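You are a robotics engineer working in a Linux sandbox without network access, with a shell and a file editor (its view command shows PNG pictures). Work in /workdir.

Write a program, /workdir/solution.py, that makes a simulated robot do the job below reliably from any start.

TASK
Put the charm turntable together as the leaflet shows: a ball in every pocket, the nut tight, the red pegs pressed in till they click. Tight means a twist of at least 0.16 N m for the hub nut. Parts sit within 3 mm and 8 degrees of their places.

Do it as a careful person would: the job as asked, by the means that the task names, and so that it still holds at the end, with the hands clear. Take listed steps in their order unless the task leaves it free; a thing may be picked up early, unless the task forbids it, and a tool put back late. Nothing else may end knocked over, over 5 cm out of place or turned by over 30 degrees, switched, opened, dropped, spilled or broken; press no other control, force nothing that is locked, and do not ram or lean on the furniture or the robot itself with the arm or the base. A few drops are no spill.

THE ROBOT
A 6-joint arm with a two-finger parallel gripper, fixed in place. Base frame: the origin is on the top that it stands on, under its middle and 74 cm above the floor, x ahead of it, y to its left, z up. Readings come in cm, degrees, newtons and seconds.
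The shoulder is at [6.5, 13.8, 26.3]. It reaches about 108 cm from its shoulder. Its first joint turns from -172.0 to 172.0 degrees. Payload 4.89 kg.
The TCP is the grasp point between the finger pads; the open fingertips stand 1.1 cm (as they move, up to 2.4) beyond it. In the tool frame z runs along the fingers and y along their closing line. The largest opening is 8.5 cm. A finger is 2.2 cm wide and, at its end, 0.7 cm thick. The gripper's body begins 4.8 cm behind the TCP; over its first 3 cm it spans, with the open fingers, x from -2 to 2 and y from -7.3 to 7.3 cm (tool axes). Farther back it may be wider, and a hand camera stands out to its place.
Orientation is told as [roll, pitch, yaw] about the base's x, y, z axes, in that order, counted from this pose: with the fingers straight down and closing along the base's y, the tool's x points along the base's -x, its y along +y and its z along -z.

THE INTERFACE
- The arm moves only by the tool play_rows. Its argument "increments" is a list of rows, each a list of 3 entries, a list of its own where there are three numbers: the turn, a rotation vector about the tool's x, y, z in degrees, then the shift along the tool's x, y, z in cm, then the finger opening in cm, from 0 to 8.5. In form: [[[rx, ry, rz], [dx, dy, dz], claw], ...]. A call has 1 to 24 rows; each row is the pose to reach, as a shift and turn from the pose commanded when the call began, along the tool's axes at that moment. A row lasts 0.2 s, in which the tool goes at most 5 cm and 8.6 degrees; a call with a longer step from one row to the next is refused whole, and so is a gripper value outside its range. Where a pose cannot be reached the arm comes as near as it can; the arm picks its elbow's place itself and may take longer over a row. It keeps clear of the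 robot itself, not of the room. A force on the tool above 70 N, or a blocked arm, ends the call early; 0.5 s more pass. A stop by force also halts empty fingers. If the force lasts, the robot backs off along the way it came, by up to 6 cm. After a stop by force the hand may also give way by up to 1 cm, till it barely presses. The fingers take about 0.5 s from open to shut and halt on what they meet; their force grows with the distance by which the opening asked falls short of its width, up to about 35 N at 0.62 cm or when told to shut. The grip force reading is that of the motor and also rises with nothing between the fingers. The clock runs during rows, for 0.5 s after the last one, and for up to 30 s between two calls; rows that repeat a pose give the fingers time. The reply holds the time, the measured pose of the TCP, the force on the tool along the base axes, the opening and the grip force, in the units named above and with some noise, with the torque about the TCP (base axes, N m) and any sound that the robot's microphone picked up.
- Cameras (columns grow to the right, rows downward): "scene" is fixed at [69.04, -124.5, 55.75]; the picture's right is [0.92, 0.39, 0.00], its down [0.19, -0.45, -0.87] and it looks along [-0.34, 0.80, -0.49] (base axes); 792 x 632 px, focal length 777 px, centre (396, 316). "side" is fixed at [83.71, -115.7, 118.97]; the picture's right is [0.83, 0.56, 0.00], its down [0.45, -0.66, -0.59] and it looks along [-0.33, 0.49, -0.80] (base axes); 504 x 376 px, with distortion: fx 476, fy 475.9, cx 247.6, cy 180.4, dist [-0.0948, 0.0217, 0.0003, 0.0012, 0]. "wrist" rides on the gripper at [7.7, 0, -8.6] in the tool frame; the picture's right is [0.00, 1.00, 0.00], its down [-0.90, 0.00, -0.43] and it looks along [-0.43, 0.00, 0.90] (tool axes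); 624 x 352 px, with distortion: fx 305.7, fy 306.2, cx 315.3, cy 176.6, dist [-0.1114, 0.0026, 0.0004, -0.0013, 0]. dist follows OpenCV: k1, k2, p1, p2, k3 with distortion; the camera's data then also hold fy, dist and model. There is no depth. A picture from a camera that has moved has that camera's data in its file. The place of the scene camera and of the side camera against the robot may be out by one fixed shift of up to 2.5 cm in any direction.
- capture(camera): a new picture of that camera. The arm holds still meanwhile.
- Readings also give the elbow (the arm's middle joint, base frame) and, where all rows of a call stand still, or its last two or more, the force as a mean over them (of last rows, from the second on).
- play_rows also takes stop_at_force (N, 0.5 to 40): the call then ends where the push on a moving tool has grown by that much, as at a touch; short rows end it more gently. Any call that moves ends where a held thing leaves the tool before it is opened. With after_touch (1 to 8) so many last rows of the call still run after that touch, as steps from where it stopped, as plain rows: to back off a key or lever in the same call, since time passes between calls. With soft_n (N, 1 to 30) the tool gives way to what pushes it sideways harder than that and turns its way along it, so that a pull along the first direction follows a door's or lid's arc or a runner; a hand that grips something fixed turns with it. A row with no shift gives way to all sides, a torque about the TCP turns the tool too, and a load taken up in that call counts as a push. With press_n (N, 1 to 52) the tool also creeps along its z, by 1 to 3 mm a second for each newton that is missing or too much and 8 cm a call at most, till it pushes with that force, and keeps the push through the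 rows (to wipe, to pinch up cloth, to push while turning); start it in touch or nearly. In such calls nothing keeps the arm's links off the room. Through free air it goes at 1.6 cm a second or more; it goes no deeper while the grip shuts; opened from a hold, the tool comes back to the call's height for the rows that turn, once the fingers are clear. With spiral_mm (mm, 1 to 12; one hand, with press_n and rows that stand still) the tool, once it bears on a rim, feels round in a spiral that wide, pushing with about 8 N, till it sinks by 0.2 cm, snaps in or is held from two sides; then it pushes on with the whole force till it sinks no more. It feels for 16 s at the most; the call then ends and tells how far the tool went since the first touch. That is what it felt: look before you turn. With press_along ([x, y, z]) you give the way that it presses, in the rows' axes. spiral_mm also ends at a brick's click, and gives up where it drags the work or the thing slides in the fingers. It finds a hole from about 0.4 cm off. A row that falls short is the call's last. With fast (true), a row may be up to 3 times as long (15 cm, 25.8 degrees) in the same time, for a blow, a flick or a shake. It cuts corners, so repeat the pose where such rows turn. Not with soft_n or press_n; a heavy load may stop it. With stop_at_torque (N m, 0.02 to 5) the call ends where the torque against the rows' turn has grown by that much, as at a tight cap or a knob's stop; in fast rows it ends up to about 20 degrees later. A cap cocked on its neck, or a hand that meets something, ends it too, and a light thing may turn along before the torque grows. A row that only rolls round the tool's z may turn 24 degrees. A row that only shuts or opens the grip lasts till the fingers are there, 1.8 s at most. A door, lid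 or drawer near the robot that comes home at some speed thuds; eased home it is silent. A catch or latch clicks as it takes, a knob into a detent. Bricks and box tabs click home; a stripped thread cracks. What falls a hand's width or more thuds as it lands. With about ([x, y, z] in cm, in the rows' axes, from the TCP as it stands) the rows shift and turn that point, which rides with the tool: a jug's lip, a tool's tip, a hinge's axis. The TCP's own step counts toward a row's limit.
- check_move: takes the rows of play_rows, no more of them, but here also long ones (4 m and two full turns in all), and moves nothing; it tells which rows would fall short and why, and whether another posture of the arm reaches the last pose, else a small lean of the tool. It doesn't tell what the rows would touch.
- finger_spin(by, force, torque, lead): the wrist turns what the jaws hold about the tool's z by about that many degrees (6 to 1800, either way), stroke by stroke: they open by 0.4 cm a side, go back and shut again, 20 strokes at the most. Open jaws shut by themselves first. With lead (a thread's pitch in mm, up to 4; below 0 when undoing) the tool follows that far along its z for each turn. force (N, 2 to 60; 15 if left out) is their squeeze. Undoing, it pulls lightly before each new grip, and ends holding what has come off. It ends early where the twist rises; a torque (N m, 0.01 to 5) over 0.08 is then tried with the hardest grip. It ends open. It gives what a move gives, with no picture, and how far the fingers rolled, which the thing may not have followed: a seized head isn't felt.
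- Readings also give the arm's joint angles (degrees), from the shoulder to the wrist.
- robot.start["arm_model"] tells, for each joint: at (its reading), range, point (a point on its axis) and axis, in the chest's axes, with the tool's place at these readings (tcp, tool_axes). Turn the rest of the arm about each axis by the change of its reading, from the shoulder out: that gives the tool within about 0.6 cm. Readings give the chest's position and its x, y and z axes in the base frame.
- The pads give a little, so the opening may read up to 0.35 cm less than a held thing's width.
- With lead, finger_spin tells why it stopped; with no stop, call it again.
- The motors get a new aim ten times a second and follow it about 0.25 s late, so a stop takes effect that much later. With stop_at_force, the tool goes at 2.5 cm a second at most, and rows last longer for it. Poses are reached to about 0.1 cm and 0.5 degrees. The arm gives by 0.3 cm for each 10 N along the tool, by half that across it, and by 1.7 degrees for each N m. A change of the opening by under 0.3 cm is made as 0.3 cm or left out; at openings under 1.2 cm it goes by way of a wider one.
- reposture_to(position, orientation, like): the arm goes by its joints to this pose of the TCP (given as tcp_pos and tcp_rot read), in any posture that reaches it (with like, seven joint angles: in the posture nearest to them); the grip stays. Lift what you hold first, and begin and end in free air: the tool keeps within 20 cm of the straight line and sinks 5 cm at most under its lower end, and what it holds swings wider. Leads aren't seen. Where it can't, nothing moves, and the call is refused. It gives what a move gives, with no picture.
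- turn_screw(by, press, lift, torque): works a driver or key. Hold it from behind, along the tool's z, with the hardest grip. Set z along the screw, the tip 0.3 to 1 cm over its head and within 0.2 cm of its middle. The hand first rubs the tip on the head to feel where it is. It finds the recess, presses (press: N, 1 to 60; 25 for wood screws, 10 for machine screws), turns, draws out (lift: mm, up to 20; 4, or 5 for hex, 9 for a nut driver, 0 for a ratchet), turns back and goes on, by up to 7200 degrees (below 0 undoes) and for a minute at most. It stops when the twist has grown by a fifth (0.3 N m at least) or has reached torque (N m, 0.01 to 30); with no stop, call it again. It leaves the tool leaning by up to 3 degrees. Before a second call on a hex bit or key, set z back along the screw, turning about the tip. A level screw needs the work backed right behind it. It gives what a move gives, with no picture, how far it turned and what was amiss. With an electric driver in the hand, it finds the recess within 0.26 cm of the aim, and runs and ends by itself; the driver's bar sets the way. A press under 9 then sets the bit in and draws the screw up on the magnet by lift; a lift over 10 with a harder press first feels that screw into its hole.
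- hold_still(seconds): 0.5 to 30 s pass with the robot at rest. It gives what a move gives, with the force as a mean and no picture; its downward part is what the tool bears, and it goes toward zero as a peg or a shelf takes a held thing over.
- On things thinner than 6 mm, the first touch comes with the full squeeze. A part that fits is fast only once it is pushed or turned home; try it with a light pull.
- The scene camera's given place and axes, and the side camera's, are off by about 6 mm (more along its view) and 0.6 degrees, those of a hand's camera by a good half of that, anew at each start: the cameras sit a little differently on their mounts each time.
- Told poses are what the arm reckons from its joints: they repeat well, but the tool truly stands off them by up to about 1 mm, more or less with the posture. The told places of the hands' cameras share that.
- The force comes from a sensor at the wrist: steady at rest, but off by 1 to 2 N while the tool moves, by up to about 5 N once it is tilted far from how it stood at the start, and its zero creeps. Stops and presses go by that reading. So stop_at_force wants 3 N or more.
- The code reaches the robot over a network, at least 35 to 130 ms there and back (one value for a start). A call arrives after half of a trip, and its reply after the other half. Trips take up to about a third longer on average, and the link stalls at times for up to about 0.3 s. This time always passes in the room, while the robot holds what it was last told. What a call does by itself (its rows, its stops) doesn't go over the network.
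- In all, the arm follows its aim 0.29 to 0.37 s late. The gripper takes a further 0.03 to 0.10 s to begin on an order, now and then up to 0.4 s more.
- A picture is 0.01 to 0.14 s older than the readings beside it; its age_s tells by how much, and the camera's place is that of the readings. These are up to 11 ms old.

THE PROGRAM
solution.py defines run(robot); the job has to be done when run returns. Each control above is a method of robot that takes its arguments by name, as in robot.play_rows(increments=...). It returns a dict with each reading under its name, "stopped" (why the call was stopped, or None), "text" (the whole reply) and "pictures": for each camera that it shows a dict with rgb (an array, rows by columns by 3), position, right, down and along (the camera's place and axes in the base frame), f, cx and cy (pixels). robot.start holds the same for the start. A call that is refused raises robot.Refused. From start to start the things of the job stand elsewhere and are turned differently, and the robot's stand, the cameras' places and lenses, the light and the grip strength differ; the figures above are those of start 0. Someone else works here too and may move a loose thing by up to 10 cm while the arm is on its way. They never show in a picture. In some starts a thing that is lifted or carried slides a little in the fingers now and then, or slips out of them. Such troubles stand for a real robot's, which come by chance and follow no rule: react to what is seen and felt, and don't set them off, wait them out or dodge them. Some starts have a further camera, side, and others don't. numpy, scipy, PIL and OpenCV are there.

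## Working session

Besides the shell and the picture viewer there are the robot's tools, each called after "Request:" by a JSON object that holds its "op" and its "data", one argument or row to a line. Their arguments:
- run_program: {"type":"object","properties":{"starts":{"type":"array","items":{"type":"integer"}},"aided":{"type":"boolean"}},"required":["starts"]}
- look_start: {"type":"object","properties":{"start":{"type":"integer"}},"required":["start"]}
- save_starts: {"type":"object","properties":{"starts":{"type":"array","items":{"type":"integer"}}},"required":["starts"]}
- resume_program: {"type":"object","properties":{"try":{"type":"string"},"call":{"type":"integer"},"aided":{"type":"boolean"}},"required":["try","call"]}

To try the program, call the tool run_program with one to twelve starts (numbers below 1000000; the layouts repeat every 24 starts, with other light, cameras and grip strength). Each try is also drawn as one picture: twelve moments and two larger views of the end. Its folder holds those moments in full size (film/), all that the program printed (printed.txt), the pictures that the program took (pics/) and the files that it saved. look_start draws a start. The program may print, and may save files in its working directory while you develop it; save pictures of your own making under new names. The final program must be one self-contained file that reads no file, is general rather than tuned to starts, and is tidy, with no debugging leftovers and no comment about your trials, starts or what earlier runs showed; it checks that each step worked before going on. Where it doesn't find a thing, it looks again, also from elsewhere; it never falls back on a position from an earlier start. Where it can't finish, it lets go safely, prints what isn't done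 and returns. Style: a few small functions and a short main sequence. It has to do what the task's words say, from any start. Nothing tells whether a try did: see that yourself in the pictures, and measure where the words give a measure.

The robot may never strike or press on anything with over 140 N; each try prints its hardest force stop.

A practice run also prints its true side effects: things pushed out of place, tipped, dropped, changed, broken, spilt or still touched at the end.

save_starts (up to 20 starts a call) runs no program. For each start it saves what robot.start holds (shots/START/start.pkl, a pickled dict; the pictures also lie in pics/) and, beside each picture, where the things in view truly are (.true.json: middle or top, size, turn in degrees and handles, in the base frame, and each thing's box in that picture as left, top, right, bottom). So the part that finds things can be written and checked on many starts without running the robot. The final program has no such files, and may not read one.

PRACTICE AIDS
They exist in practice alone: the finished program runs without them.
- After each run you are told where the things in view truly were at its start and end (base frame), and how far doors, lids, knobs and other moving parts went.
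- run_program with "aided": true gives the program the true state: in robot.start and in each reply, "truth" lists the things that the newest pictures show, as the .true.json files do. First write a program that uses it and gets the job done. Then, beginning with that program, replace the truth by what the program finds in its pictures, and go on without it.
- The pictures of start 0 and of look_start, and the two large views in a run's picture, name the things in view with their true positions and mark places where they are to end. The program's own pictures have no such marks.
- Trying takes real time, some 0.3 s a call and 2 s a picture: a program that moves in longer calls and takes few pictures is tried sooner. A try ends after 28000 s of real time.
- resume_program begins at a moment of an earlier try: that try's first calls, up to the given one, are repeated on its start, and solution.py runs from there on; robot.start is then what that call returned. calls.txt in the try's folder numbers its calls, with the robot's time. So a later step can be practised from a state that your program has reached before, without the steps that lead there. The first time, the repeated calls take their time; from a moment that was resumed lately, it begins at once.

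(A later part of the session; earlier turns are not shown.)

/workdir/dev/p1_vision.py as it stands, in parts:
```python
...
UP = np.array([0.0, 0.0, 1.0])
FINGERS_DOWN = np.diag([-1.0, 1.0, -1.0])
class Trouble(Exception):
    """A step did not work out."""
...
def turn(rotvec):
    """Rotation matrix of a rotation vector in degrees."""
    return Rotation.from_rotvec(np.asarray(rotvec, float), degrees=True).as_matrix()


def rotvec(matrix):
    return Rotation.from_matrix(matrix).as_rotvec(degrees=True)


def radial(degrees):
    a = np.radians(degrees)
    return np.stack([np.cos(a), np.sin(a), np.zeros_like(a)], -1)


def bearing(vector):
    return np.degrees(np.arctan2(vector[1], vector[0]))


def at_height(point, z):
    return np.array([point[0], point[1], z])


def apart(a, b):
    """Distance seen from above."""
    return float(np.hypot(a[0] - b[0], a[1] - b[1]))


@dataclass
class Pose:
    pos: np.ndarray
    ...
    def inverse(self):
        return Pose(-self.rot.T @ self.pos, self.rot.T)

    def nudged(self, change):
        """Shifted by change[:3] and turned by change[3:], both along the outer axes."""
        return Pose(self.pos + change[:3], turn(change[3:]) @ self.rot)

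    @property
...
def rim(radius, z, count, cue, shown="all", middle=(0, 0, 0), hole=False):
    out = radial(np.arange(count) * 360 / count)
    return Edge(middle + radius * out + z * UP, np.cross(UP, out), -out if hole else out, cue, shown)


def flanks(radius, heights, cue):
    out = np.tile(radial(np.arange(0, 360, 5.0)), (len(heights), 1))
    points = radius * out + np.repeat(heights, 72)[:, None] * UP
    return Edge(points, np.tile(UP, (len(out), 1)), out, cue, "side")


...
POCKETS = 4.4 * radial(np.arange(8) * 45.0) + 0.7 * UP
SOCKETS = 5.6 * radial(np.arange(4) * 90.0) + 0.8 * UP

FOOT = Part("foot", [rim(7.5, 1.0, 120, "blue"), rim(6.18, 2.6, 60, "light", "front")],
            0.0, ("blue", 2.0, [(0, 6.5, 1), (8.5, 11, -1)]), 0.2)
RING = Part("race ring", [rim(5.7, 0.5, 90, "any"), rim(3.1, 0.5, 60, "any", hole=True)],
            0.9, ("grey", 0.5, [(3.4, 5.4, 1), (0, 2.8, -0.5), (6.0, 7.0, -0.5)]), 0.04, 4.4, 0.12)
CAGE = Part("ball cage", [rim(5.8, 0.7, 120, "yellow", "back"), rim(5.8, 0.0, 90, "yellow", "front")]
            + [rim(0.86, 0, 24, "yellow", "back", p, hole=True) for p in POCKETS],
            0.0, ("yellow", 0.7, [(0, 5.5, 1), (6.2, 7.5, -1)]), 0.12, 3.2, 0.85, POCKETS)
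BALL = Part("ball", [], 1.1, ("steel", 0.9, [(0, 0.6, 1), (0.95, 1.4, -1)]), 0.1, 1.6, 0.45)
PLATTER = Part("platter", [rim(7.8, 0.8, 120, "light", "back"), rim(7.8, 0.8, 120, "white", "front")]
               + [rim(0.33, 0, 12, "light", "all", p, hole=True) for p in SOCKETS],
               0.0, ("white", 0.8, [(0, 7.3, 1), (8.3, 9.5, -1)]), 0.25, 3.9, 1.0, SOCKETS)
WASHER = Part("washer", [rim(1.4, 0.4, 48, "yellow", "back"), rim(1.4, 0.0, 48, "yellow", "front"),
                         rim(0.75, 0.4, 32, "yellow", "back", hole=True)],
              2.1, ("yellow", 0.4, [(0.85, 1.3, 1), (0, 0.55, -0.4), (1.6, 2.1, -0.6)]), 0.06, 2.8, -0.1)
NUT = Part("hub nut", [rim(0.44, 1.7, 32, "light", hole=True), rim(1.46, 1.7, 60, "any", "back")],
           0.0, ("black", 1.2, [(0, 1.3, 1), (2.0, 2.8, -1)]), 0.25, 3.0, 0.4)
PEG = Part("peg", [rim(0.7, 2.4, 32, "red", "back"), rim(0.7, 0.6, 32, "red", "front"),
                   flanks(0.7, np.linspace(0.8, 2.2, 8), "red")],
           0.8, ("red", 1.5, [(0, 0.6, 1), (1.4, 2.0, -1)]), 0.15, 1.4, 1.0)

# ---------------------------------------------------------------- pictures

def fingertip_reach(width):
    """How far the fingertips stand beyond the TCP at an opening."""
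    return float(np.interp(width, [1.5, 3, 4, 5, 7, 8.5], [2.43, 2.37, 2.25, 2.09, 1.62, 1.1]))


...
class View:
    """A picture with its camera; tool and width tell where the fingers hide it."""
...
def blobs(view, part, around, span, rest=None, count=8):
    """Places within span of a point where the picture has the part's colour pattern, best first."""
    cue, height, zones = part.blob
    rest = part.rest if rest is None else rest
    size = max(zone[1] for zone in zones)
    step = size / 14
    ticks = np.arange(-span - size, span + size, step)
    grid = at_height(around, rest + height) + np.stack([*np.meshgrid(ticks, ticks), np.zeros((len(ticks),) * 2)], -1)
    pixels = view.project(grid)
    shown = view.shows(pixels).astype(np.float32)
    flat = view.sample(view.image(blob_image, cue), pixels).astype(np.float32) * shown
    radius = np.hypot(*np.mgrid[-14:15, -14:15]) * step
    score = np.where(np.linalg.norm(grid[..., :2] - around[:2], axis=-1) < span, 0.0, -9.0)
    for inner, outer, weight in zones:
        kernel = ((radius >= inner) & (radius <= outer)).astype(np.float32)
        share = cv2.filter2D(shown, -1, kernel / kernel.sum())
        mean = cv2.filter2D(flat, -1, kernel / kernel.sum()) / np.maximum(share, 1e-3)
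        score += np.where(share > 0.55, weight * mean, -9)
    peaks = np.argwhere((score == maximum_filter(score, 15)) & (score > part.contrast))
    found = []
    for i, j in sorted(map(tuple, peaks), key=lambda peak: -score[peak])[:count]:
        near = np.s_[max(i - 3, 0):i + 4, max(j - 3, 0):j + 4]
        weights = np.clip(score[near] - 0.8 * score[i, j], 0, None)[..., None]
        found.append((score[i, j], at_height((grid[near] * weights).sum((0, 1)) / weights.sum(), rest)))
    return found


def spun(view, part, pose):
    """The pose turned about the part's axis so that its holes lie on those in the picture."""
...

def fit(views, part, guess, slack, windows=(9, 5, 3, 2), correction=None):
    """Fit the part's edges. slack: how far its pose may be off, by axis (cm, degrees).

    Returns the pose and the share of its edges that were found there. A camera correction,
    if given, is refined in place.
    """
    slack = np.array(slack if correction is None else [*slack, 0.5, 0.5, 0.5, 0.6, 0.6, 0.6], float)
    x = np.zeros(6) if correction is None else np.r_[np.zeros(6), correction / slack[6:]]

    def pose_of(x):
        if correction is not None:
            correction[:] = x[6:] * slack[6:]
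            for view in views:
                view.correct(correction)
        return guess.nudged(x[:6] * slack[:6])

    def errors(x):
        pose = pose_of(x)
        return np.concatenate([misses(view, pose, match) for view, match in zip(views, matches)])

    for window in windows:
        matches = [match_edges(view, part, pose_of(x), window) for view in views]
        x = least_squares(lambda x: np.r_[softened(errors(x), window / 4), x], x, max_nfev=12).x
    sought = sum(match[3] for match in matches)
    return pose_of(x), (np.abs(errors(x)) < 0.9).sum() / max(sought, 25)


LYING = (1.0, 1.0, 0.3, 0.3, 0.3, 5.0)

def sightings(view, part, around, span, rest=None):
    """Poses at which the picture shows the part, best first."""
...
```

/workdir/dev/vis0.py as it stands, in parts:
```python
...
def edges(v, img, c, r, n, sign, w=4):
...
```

```bash
cd /workdir; python3 - <<'E'
import re
p='dev/p1_vision.py'; s=open(p).read()
s=s.replace('''    def nudged(self, change):
        """Shifted by change[:3] and turned by change[3:], both along the outer axes."""
        return Pose(self.pos + change[:3], turn(change[3:]) @ self.rot)
''','''    def shifted(self, shift):
        return Pose(self.pos + shift, self.rot)

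    def raised(self, rise):
        return self.shifted(rise * UP)
''')
s=s.replace('''[rim(7.5, 1.0, 120, "blue"), rim(6.18, 2.6, 60, "light", "front")],
            0.0, ("blue", 2.0, [(0, 6.5, 1), (8.5, 11, -1)]), 0.2)''','''[rim(7.44, 1.25, 120, "blue"), rim(6.2, 2.6, 60, "light", "front")],
            0.0, ("blue", 2.0, [(0, 6.5, 1), (8.5, 11, -1)]), 0.1)''')
s=s.replace('''[rim(1.4, 0.4, 48, "yellow", "back"), rim(1.4, 0.0, 48, "yellow", "front"),
                         rim(0.75, 0.4, 32, "yellow", "back", hole=True)],''','''[rim(1.4, 0.4, 48, "yellow"), rim(0.73, 0.4, 32, "yellow", "back", hole=True)],''')
s=s.replace('rim(0.44, 1.7, 32, "light", hole=True), rim(1.46, 1.7, 60, "any", "back")','rim(0.42, 1.7, 32, "light", hole=True), rim(1.42, 1.7, 60, "any", "back")')
s=s.replace('''[rim(0.7, 2.4, 32, "red", "back"), rim(0.7, 0.6, 32, "red", "front"),
                   flanks(0.7, np.linspace(0.8, 2.2, 8), "red")]''','''[rim(0.66, 2.25, 32, "red", "back"), rim(0.66, 0.62, 32, "red", "front"),
                   flanks(0.66, np.linspace(0.8, 2.0, 8), "red")]''')
s=s.replace('''def fit(views, part, guess, slack, windows=(9, 5, 3, 2), correction=None):
    """Fit the part's edges. slack: how far its pose may be off, by axis (cm, degrees).
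''','''def fit(views, part, guess, slack, windows=(9, 5, 3, 2), axes=np.eye(3), correction=None):
    """Fit the part's edges. slack: how far its pose may be off along and about the axes.
''')
s=s.replace('''        return guess.nudged(x[:6] * slack[:6])
''','''        shift, twist = (x[:6] * slack[:6]).reshape(2, 3) @ axes.T
        return Pose(guess.pos + shift, turn(twist) @ guess.rot)
''')
s=s.replace('LYING = (1.0, 1.0, 0.3, 0.3, 0.3, 5.0)','LYING = (1.0, 1.0, 0.01, 0.1, 0.1, 5.0)\nLOOSE = (1.0, 1.0, 0.5, 3.0, 3.0, 5.0)')
s=s.replace('''    found = []
    for score, pos in blobs(view, part, around, span, rest, count=12 if part is BALL else 5):
        if not part.edges:
            found.append((score, Pose(pos)))
            continue
        pose, share = fit([view], part, Pose(pos), LYING, (9, 5))
        pose, share = fit([view], part, spun(view, part, pose), LYING, (5, 3, 2))
        if share > 0.55:
''','''    found = []
    for score, pos in blobs(view, part, around, span, rest, count=12 if part is BALL else 5):
        if not part.edges:
            found.append((score, Pose(pos)))
            continue
        pose, share = fit([view], part, Pose(pos), LOOSE, (9, 5))
        pose, share = fit([view], part, spun(view, part, pose), LOOSE, (5, 3, 2))
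        if share > 0.55:
''')
open(p,'w').write(s)
E
cat > dev/p2_steps.py <<'E'


# ---------------------------------------------------------------- the arm

PIVOT = np.array([6.0, 0.0, 0.0])   # the first joint's axis
SIDESTEP = 13.4                     # the hand stands this far beside the plane of the arm
CARRY = 15.0                        # TCP height that clears the turntable
HIGH = 30.0                         # TCP height that clears the leaflet
HOVER = 4.0


def wrapped(degrees):
    return (degrees + 180) % 360 - 180


def heading(pos):
    """The first joint's angle with the hand over a place."""
    return bearing(pos - PIVOT) - np.degrees(np.arcsin(min(SIDESTEP / apart(pos, PIVOT), 1)))


def lean_for(pos):
    """The least outward lean of the fingers with which the wrist reaches a place."""
    forward = np.sqrt(max(apart(pos, PIVOT) ** 2 - SIDESTEP ** 2, 0))
    for lean in sorted(range(-36, 37, 2), key=abs):
        sin, cos = np.sin(np.radians(lean)), np.cos(np.radians(lean))
        out, up = forward - 24.2 * sin - 10 * cos, pos[2] + 24.2 * cos - 10 * sin - 26.3
        if out > 17 and np.hypot(out, up) < 79.5:
            return lean
    raise Trouble("a place is out of reach")


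def stance(pos, twist=0.0, lean=None):
    """A tool pose. At twist 0 the camera is on the side of the robot's base."""
    lean = lean_for(pos) if lean is None else lean
    return Pose(pos, turn(heading(pos) * UP) @ turn([0, -lean, 0]) @ turn(twist * UP) @ FINGERS_DOWN)


def unfold(pose):
    """A tool pose as reach, bearing, height, twist and swing, in which moves are straight."""
    attitude = pose.rot @ FINGERS_DOWN
    yaw = np.degrees(2 * np.arctan2(*Rotation.from_matrix(attitude).as_quat()[2:]))
    return np.array([apart(pose.pos, PIVOT), bearing(pose.pos - PIVOT), pose.pos[2],
                     wrapped(yaw - heading(pose.pos)), *rotvec(turn(-yaw * UP) @ attitude)[:2]])


def fold(q):
    pos = PIVOT + q[0] * radial(q[1]) + q[2] * UP
    return Pose(pos, turn((heading(pos) + q[3]) * UP) @ turn([q[4], q[5], 0]) @ FINGERS_DOWN)


class Arm:
    """Moves in the base frame, from the measured pose."""

    def __init__(self, robot):
        self.robot = robot
        self.correction = np.zeros(6)
        self.note(robot.start)
        self.opening = min(self.width, 8.5)

    def note(self, reply):
        self.reply = reply
        attitude = Rotation.from_euler("xyz", reply["tcp_rot"], degrees=True).as_matrix()
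        self.tool = Pose(np.array(reply["tcp_pos"], float), attitude @ FINGERS_DOWN)
        self.width = reply["width"]
        return reply

    def play(self, poses, **options):
        steps = [self.tool.inverse() @ pose for pose in poses]
        rows = [[rotvec(step.rot).tolist(), step.pos.tolist(), float(self.opening)] for step in steps]
        return self.note(self.robot.play_rows(increments=rows, **options))

    def move(self, goal, step=4.0, **options):
        """Go to a pose in rows of about step cm. Tells whether the way was free."""
        a, b = unfold(self.tool), unfold(goal)
        span = np.abs(b - a)
        length = np.linalg.norm([span[0], np.radians(span[1]) * max(a[0], b[0]), span[2]])
        angle = abs(heading(goal.pos) - heading(self.tool.pos) + b[3] - a[3]) + np.hypot(*span[4:])
        count = int(max(length / step, angle / min(7.0, 3 * step))) + 1
        poses = [fold(a + (b - a) * k / count) for k in range(1, count + 1)]
        for first in range(0, count, 22):
            rows = poses[first:first + 22]
            if self.play(rows + rows[-1:], **options)["stopped"]:
                return False
        return True

    def settle(self, goal):
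        """Work off the last fractions of a millimetre."""
        for _ in range(4):
            miss = goal.inverse() @ self.tool
            if np.linalg.norm(miss.pos) < 0.03 and np.linalg.norm(rotvec(miss.rot)) < 0.25:
                return
            self.move(goal, 1.0)

    def travel(self, goal, height=CARRY, step=4.0):
        """Go to a pose by way of a safe height."""
        if apart(goal.pos, self.tool.pos) > 2.5 or abs(unfold(goal)[3] - unfold(self.tool)[3]) > 5:
            self.rise(height, step)
            if goal.pos[2] < height - 1:
                self.move(Pose(at_height(goal.pos, height), goal.rot), step)
        if not self.move(goal, step) or np.linalg.norm(self.tool.pos - goal.pos) > 2:
            raise Trouble("the arm did not get through")

    def rise(self, height, step=4.0):
        if self.tool.pos[2] < height - 0.5:
            self.move(Pose(at_height(self.tool.pos, height), self.tool.rot), step)

    def lower(self, depth, force=4.0, step=0.25):
        """Go straight down until something bears the tool. Tells whether something did."""
        return not self.move(self.tool.raised(-depth), step, stop_at_force=force)

    def grip(self, opening):
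        self.opening = opening
        self.play([self.tool] * 3)

    def look(self):
        picture = self.robot.capture(camera="wrist")["pictures"]["wrist"]
        return View(picture, self.correction, self.tool, self.width)


# ---------------------------------------------------------------- finding things

def upright(pose, z):
    return Pose(at_height(pose.pos, z), turn(bearing(pose.rot[:, 0]) * UP))


def grasp_pose(part, place, twist):
    """The tool pose at which the fingers hold a part that lies at a place."""
    lean = max((lean_for(at_height(place, z)) for z in (place[2] + 3, CARRY)), key=abs)
    rot = stance(place, 0 if lean else twist, lean).rot
    pads = place + (part.grip + 0.5 + 1.1 * abs(np.sin(np.radians(lean)))) * UP
    return Pose(pads - (fingertip_reach(part.width) - 0.5) * rot[:, 2], rot)


class Bench:
    """Knows where the turntable stands and finds the parts around it."""

    def __init__(self, arm):
        self.arm = arm
        self.axis = None
        self.overview = []
        self.spare = {}

    def foot_hints(self):
        pictures = self.arm.robot.start["pictures"]
        fixed = [View(picture) for name, picture in pictures.items() if name != "wrist"]
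        hints = sorted((hit for view in fixed for hit in blobs(view, FOOT, PIVOT, 90, count=2)), key=lambda hit: -hit[0])
        yield from (pos for _, pos in hints if 30 < apart(pos, PIVOT) < 85)
        yield from (PIVOT + 55 * radial(angle) for angle in (0, -30, -60, -90, 30, 60, 90))

    def find_foot(self):
        for hint in self.foot_hints():
            self.arm.travel(stance(at_height(hint, HIGH)), HIGH)
            for pose in sightings(self.arm.look(), FOOT, hint, 30):
                self.axis = at_height(pose.pos, 0)
                return
        raise Trouble("the foot was not found")

    def measure_axis(self):
        """From two opposite sides, so that what is left of the camera's error cancels."""
        views = []
        for twist in (90, -90):
            self.arm.travel(stance(self.axis + CARRY * UP, twist))
            views.append(self.arm.look())
        pose, share = fit(views, FOOT, Pose(self.axis), (1, 1, 0.3, 0.01, 0.01, 0.01), (14, 9, 5, 3, 2))
        if share < 0.5:
            raise Trouble("the foot is not where it was")
        self.axis = at_height(pose.pos, 0)

    def calibrate(self):
        """Fit the wrist camera's place to views of the cage from several sides."""
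        for _ in range(3):
            cage = self.find(CAGE)
            views = []
            for twist, x, y, z in ((90, 0, 0, 9), (90, 0, 0, 17), (0, 2, 4, 12), (0, -3, -4, 12), (-90, 0, 0, 17), (-90, 0, 0, 9)):
                self.arm.travel(stance(at_height(cage.pos, z) + turn(heading(cage.pos) * UP) @ [x, y, 0], twist), 12)
                views.append(self.arm.look())
            correction = self.arm.correction.copy()
            _, share = fit(views, CAGE, upright(cage, 0), (1, 1, 0.01, 0.05, 0.05, 5), (14, 9, 5, 3, 2), correction=correction)
            if share > 0.8:
                self.arm.correction = correction
                return
        raise Trouble("the camera could not be calibrated")

    def overviews(self):
        """Pictures of the whole bench: those at hand, then new ones."""
        yield from list(self.overview)
        self.overview = []
        outward = radial(bearing(self.axis - PIVOT))
        beside = np.cross(UP, outward)
        for out, side, twist in ((0, 0, 0), (18, 0, 0), (30, 0, 0), (8, 0, 150), (-12, 0, 150), (-12, 0, 0),
                                 (0, 18, -90), (20, 18, -90), (20, -18, 90), (0, -18, 90)):
            self.arm.travel(stance(self.axis + out * outward + side * beside + HIGH * UP, twist), HIGH)
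            self.overview.append(self.arm.look())
            yield self.overview[-1]

    def loose(self, view, part, around, span):
        """Sightings of a part that are not on the turntable."""
        return [pose for pose in sightings(view, part, around, span)
                if apart(pose.pos, self.axis) > 8 and 15 < apart(pose.pos, PIVOT) < 103]

    def confirm(self, part, place):
        """Look down on a place from high up: a thing on the table stays where it was seen."""
        for twist in (30, -30):
            toward = radial(bearing(place - PIVOT)) * np.clip(apart(place, PIVOT) - 3, 36, 84)
            self.arm.travel(stance(PIVOT + toward + HIGH * UP, twist + (apart(place, PIVOT) < 32) * -4 * twist), HIGH)
            found = self.loose(self.arm.look(), part, place, 14)
            if not found:
                return None
            before, place = place, min((pose.pos for pose in found), key=lambda pos: apart(pos, place))
            if apart(before, place) < 2:
                return at_height(place, part.rest)
        return None

    def twist_at(self, place):
        """Close to the turntable, keep the knuckles and the camera away from it."""
        if apart(place, self.axis) > 18:
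            return 0.0
        return float(np.clip(wrapped(bearing(self.axis - place) - heading(place)), -160, 160))

    def close_look(self, part, place):
        """Hover over a place until the part is seen right under the hand."""
        for _ in range(3):
            self.arm.travel(grasp_pose(part, place, self.twist_at(place)).raised(HOVER))
            view = self.arm.look()
            found = sorted(self.loose(view, part, place, 13), key=lambda pose: apart(pose.pos, place))
            if not found:
                return None
            self.spare[part.name] = [at_height(pose.pos, part.rest) for pose in found[1:]] + [
                pos for pos in self.spare.get(part.name, []) if all(apart(pos, pose.pos) > 1.5 for pose in found)]
            pose = upright(found[0], part.rest)
            if part.edges:
                pose, _ = fit([view], part, pose, LYING, (9, 5, 3, 2))
            before, place = place, pose.pos
            if apart(before, place) < 1.0:
                return pose
        return None

    def find(self, part):
        """The pose of a loose part, with the hand over it."""
        while self.spare.get(part.name):
            place = self.spare[part.name].pop(0)
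            if pose := self.close_look(part, place):
                return pose
        for view in self.overviews():
            for sighting in self.loose(view, part, self.axis, 55)[:3]:
                place = self.confirm(part, sighting.pos)
                if place is not None and (pose := self.close_look(part, place)):
                    return pose
        raise Trouble(f"the {part.name} was not found")


# ---------------------------------------------------------------- handling

def take(arm, bench, part):
    """Pick a part up. Returns its pose in the tool frame."""
    for _ in range(4):
        arm.rise(CARRY)
        arm.grip(3.6 if part is RING else part.width + 1.3)
        pose = bench.find(part)
        goal = grasp_pose(part, pose.pos, bench.twist_at(pose.pos))
        arm.move(goal.raised(HOVER))
        if not arm.move(goal, 0.5, stop_at_force=5):
            continue
        arm.settle(goal)
        arm.grip(5.4 if part is RING else 1.0 if part is BALL else 0.0)
        hold = arm.tool.inverse() @ pose
        hold.pos[1] = 0
        if part is RING or abs(arm.width - part.width) < 0.4:
            arm.move(arm.tool.raised(2), 0.5)
            return hold
    raise Trouble(f"the {part.name} could not be picked up")


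def in_hand(arm, part, hold):
    """Measure how a part sits in the fingers now."""
    if part is not RING and abs(arm.width - part.width) > 0.4:
        raise Trouble(f"the {part.name} has left the fingers")
    slack = (0.3, 0.1, 0.3, 1, 4, 3) if part in (RING, CAGE, PLATTER) else (0.2, 0.01, 0.01, 0.01, 0.01, 0.01)
    pose, share = fit([arm.look()], part, arm.tool @ hold, slack, axes=arm.tool.rot)
    if share < 0.4:
        raise Trouble(f"the {part.name} is not seen in the fingers")
    return arm.tool.inverse() @ pose


def presenting(hold, place, twist):
    """The tool pose that holds a part upright at a place."""
    rot = stance(place, twist, 0).rot
    axis = rot @ hold.rot[:, 2]
    swing = np.cross(axis, UP)
    rot = turn(swing * np.degrees(np.arccos(np.clip(axis[2], -1, 1))) / max(np.linalg.norm(swing), 1e-9)) @ rot
    return Pose(place - rot @ hold.pos, rot)


def bring(arm, part, hold, place, twist=0.0):
    """Carry a part to a place and line it up there. Returns how it is held."""
    arm.travel(presenting(hold, place, twist), step=2.5)
    hold = in_hand(arm, part, hold)
    arm.settle(presenting(hold, place, twist))
    return hold


def height_of(arm, hold):
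    return (arm.tool @ hold).pos[2]


def feel_in(arm, force, reach):
    """Feel round for a hole and push into it."""
    arm.play([arm.tool] * 4, press_n=force, spiral_mm=reach, press_along=(-UP @ arm.tool.rot).tolist())


def slide_on(arm, hold, seat):
    """Lower a part along the spindle to its seat."""
    for _ in range(3):
        arm.lower(height_of(arm, hold) - seat + 0.3)
        if height_of(arm, hold) < seat + 0.25:
            return
        feel_in(arm, 8, 3)
    raise Trouble("a part sticks on the spindle")


def let_go(arm, opening):
    arm.move(arm.tool.raised(0.1), 0.5)
    arm.grip(opening)
    arm.rise(CARRY, 2.0)


def seated(arm, bench, part, seat):
    """The pose of a part on the turntable, measured from above; None if it is not in its place."""
    arm.travel(stance(bench.axis + CARRY * UP + 2 * radial(heading(bench.axis))))
    view = arm.look()
    pose, share = fit([view], part, spun(view, part, Pose(bench.axis + seat * UP)), LOOSE, (5, 3, 2))
    if share > 0.45 and np.linalg.norm(pose.pos - bench.axis - seat * UP) < 0.3 and pose.tilt < 3:
        return pose
    return None


def tangential(place, axis):
    """The twist nearest to 0 at which the fingers close roughly along the circle about the axis."""
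    twist = (bearing(place - axis) - heading(place) + 90) % 180 - 90
    return twist - np.clip(twist, -25, 25)


# ---------------------------------------------------------------- the steps

def fit_ring(arm, bench):
    hold = bring(arm, RING, take(arm, bench, RING), bench.axis + 10 * UP)
    arm.lower(height_of(arm, hold) - 2.4)
    arm.move(arm.tool.raised(0.2), 0.5)
    let_go(arm, 3.6)
    if not seated(arm, bench, RING, 2.6):
        raise Trouble("the race ring is not in its seat")


def fit_on_spindle(arm, bench, part, seat):
    hold = bring(arm, part, take(arm, bench, part), bench.axis + 9.8 * UP)
    slide_on(arm, hold, seat)
    let_go(arm, part.width + 1.3)
    if not seated(arm, bench, part, seat):
        raise Trouble(f"the {part.name} is not in its seat")


def fit_balls(arm, bench):
    for k in range(8):
        hold = take(arm, bench, BALL)
        cage = seated(arm, bench, CAGE, 3.1)
        if cage is None:
            raise Trouble("the cage is not seen")
        if k == 0:
            first = cage
        pockets = upright(cage, 3.1).place(POCKETS)
        pocket = min(pockets, key=lambda p: apart(p, first.place(POCKETS[k])))
        goal = presenting(hold, at_height(pocket, 4.6), tangential(pocket, bench.axis))
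        arm.travel(goal)
        arm.settle(goal)
        arm.lower(1.6, 3)
        let_go(arm, 2.3)
    seated(arm, bench, CAGE, 3.1)


def fit_nut(arm, bench):
    hold = bring(arm, NUT, take(arm, bench, NUT), bench.axis + 9.8 * UP, 70)
    arm.lower(1.5)
    start = arm.tool
    arm.play([start @ Pose(np.zeros(3), turn(7.0 * k * UP)) for k in range(1, 22)], press_n=5)
    for _ in range(4):
        reply = arm.note(arm.robot.finger_spin(by=1800, lead=1.25, torque=0.24))
        if "rose to the torque" in reply["text"]:
            break
    arm.opening = arm.width
    arm.rise(CARRY, 2.0)


def fit_pegs(arm, bench):
    for k in range(4):
        hold = take(arm, bench, PEG)
        platter = seated(arm, bench, PLATTER, 4.7)
        if platter is None:
            raise Trouble("the platter is not seen")
        if k == 0:
            first = platter
        socket = min(platter.place(SOCKETS), key=lambda p: apart(p, first.place(SOCKETS[k])))
        hold = bring(arm, PEG, hold, at_height(socket, 6.3), tangential(socket, bench.axis))
        arm.lower(1.0, 4, 0.1)
        arm.lower(height_of(arm, hold) - 4.3, 35, 0.1)
        let_go(arm, 2.6)
    seated(arm, bench, PLATTER, 4.7)


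def run(robot):
    arm = Arm(robot)
    bench = Bench(arm)
    try:
        bench.find_foot()
        bench.calibrate()
        bench.measure_axis()
        fit_ring(arm, bench)
        fit_on_spindle(arm, bench, CAGE, 3.1)
        fit_balls(arm, bench)
        fit_on_spindle(arm, bench, PLATTER, 4.7)
        fit_on_spindle(arm, bench, WASHER, 7.3)
        fit_nut(arm, bench)
        fit_pegs(arm, bench)
    except Trouble as trouble:
        print("Not done:", trouble)
    arm.rise(HIGH)
E
cat > dev/p3_debug.py <<'E'


# ================================================================ development logger (not part of the final program)
import pickle as _pickle, sys as _sys, traceback as _tb
_run, _fit, _LOG, _T = run, fit, [], open("trace.txt", "w")
_NAMES = {'foot': 'turntable foot', 'ball': 'steel ball', 'platter': 'turntable platter', 'washer': 'brass washer', 'peg': 'charm peg'}
_state = {"n": 0, "truth": [], "known": {}}
def _say(*a):
    print(*a, file=_T, flush=True)
def _where():
    return ">".join(f.name for f in _tb.extract_stack()[:-2] if f.name not in ("run", "call", "play", "<module>", "fit", "<lambda>", "<listcomp>", "<genexpr>") and "solution" in f.filename)
class _Spy:
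    def __init__(s, robot):
        s._r = robot
    def __getattr__(s, name):
        thing = getattr(s._r, name)
        if name in ("start", "Refused"):
            return thing
        def call(**kw):
            r = thing(**kw); _state["n"] += 1
            opts = {k: v for k, v in kw.items() if k not in ("increments", "press_along")}
            if name == "capture":
                _state["truth"] = r.get("truth") or []
                _LOG.append((f'{_state["n"]} {_where()}', {**_state.get("last", {}), **r}))
                _say(_state["n"], "PIC", len(_LOG) - 1, _where())
            elif name != "check_move":
                _state["last"] = r
                extra = [l[:170] for l in r["text"].split("\n") if l.split(":")[0] not in ("time", "tcp_pos", "tcp_rot", "contact_force", "wrist_torque", "width", "grip_force", "joint angles", "elbow", "chest position", "chest axes", "mean force", "truth") and not l.startswith("joints allow") and l.strip()]
                _say(_state["n"], _where(), len(kw.get("increments", [])), opts or "", "t", r["time"], r["tcp_pos"], r["tcp_rot"], "F", r["contact_force"], "T", r["wrist_torque"], "w", r["width"], r["grip_force"], extra or "")
            return r
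        return call
def fit(views, part, guess, slack, *a, **k):
    pose, share = _fit(views, part, guess, slack, *a, **k)
    if _sys._getframe(1).f_code.co_name != "sightings":
        near = sorted((t for t in _state["truth"] if t["name"] == _NAMES.get(part.name, part.name)), key=lambda t: apart(t["centre"], pose.pos))[:1]
        _say("     fit", _sys._getframe(1).f_code.co_name, part.name, pose.pos.round(2), f"tilt {pose.tilt:.1f} share {share:.2f} moved", (pose.pos - guess.pos).round(2),
             [("TRUE", t["centre"], t["foot_top_z"], t["tilt"]) for t in near], k["correction"].round(3) if k.get("correction") is not None else "")
    return pose, share
def run(robot):
    try:
        _run(_Spy(robot))
    finally:
        for _, d in _LOG:
            for p in d["pictures"].values():
                p["rgb"] = cv2.imencode(".png", p["rgb"])[1]
        _pickle.dump(_LOG, open("log.pkl", "wb"))
E
cat > dev/build.sh <<'E'
#!/bin/bash
cd /workdir
if [ "$1" = final ]; then cat dev/p1_vision.py dev/p2_steps.py > solution.py; else cat dev/p1_vision.py dev/p2_steps.py dev/p3_debug.py > solution.py; fi
python3 -c "import ast;ast.parse(open('solution.py').read())" && wc -l solution.py
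E
chmod +x dev/build.sh; sed -i 's/^@dataclass\nclass Part/X/' dev/p1_vision.py; python3 - <<'E'
p='/workdir/dev/p1_vision.py'; s=open(p).read()
s=s.replace('@dataclass\nclass Part:','@dataclass(eq=False)\nclass Part:').replace('@dataclass\nclass Pose:','@dataclass(eq=False)\nclass Pose:')
open(p,'w').write(s)
E
dev/build.sh; cat > /tmp/a.py <<'E'
import sys; sys.path.insert(0,'dev')
exec(open('dev/p1_vision.py').read()+open('dev/p2_steps.py').read())
for pos,tw in (([25,-48,10],30),([20,-85,14],0),([17.5,16.2,4],0),([28,41,15],-160)):
    p=stance(np.array(pos,float),tw); q=unfold(p); print(q.round(2), np.abs(fold(q).rot-p.rot).max(), p.rot[:,2].round(2), p.rot[:,0].round(2))
import pickle
L=pickle.load(open(f'runs/004_start0/log.pkl','rb'))
from t4 import view_of
d=L[0][1]; v=View(d['pictures']['wrist'])
import time
for part in (FOOT,RING,CAGE,BALL,PLATTER,WASHER,NUT,PEG):
    t=time.time(); print(part.name,[p.pos.round(1) for p in sightings(v,part,np.array([26.9,-49.5,0]),55)],round(time.time()-t,2))
E
python3 /tmp/a.py
```

```text
827 solution.py
[ 51.62 -68.4   10.    30.     0.     0.  ] 1.1102230246251565e-16 [ 0.  0. -1.] [-0.6  0.8  0. ]
[ 86.15 -80.65  14.     0.     0.     0.  ] 0.0 [ 0.  0. -1.] [-0.01  1.    0.  ]
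[19.87 54.63  4.    0.    0.   28.  ] 2.498001805406602e-16 [-0.46 -0.1  -0.88] [-0.86 -0.19  0.47]
[  46.53   61.78   15.   -160.      0.      0.  ] 4.996003610813204e-16 [ 0.  0. -1.] [0.42 0.91 0.  ]
foot [array([ 27.2, -49.9,  -0.2])] 0.05
race ring [array([ 21.6, -68.4,   1.1])] 0.09
ball cage [array([ 40.1, -68.3,   0.2])] 0.09
ball [array([ 41.8, -40.4,   1.1]), array([ 41.2, -32. ,   1.1]), array([ 41.4, -36.2,   1.1]), array([ 40.9, -27.8,   1.1]), array([ 45.4, -31.7,   1.1]), array([ 46.1, -40.2,   1.1]), array([ 45.8, -35.9,   1.1]), array([ 45.1, -27.4,   1.1]), array([ 28.6, -49.9,   1.1]), array([ 23.5, -43.7,   1.1]), array([ 39.4, -38.8,   1.1]), array([ 36.5, -64.5,   1.1])] 0.47
platter [array([ 22.2, -28.7,   0.3])] 0.34
washer [array([ 22.2, -81.1,   1.4])] 0.45
hub nut [array([ 40.8, -57.5,  -0.5])] 0.32
peg [array([ 29.2, -82.1,  -0.8]), array([ 34.1, -81.9,  -0.4]), array([ 44.9, -82.3,  -0.7]), array([ 39.6, -82.3,  -0.6])] 0.38
```

```bash
cd /workdir; python3 - <<'E'
p='/workdir/dev/p1_vision.py'; s=open(p).read()
s=s.replace('''        pose, share = fit([view], part, Pose(pos), LOOSE, (9, 5))
        pose, share = fit([view], part, spun(view, part, pose), LOOSE, (5, 3, 2))
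''','''        pose, share = fit([view], part, Pose(pos), slack, (9, 5))
        pose, share = fit([view], part, spun(view, part, pose), slack, (5, 3, 2))
''').replace('''    found = []
    for score, pos in blobs(view''','''    found = []
    slack = LOOSE if part in DISCS else LYING
    for score, pos in blobs(view''').replace('''

# ---------------------------------------------------------------- pictures''','''DISCS = (FOOT, RING, CAGE, PLATTER)   # big enough for one picture to tell their height and tilt


# ---------------------------------------------------------------- pictures''').replace('0.9, 0, 0.6','0.9, 0, 0.6').replace('[(0, 0.6, 1), (0.95, 1.4, -1)]), 0.1,','[(0, 0.6, 1), (0.95, 1.4, -1)]), 0.14,')
open(p,'w').write(s)
E
dev/build.sh
```

```text
829 solution.py
```

Request:
{"op": "run_program", "data": {
  "starts": [3],
  "aided": true
}}

```text
start 3: the program ran to its end; ended at 764 s after 407 calls; force stops 0; side effects: vt peg1 is still touched; picture: runs/013_start3/film.png
truly, at the start (base frame, cm): turntable foot middle [21.4, -47.1, 4.6], turned 84.0 degrees; race ring middle [11.7, -64.6, 1.2], turned 100.0 degrees; ball cage middle [35.4, -64.5, 0.8], turned 95.0 degrees; steel ball middle [37.6, -42.1, 1.9], turned 88.0 degrees; steel ball middle [37.8, -37.9, 1.9], turned 88.0 degrees; steel ball middle [37.9, -33.7, 1.9], turned 88.0 degrees; steel ball middle [38.0, -29.5, 1.9], turned 88.0 degrees; steel ball middle [33.4, -42.0, 1.9], turned 88.0 degrees; steel ball middle [33.6, -37.8, 1.9], turned 88.0 degrees; steel ball middle [33.7, -33.6, 1.9], turned 88.0 degrees; steel ball middle [33.8, -29.4, 1.9], turned 88.0 degrees; turntable platter middle [21.7, -27.1, 1.3], turned 93.0 degrees; brass washer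 middle [14.9, -86.5, 2.3], turned 109.0 degrees; hub nut middle [42.4, -51.7, 0.9], turned 59.0 degrees; charm peg middle [35.3, -79.5, 2.9], turned 109.0 degrees; charm peg middle [30.5, -81.2, 2.9], turned 109.0 degrees
truly, at the end (base frame, cm): turntable foot middle [21.4, -47.1, 4.6], turned 84.0 degrees; race ring middle [21.3, -47.1, 2.9], turned 112.0 degrees; ball cage middle [21.4, -47.1, 3.9], turned 83.0 degrees; steel ball middle [24.8, -44.4, 3.9], turned 134.0 degrees; steel ball middle [22.0, -42.8, 3.9], turned 74.0 degrees; steel ball middle [18.7, -43.6, 3.9], turned 77.0 degrees; steel ball middle [17.0, -46.6, 3.9], turned 120.0 degrees; steel ball middle [25.8, -47.6, 3.9], turned -142.0 degrees; steel ball middle [24.1, -50.6, 3.9], turned 129.0 degrees; steel ball middle [20.9, -51.5, 3.9], turned 71.0 degrees; steel ball middle [18.0, -49.8, 3.9], turned 39.0 degrees; turntable platter middle [21.4, -47.1, 6.0], turned 91.0 degrees; brass washer middle [21.4, -47.1, 7.5], turned 115.0 degrees; hub nut middle [21.4, -47.1, 8.7], turned 7.0 degrees; charm peg middle [35.3, -79.5, 2.9], turned 109.0 degrees; charm peg middle [25.3, -43.1, 28.9], turned 83.0 degrees
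Not done: the peg is not seen in the fingers
```

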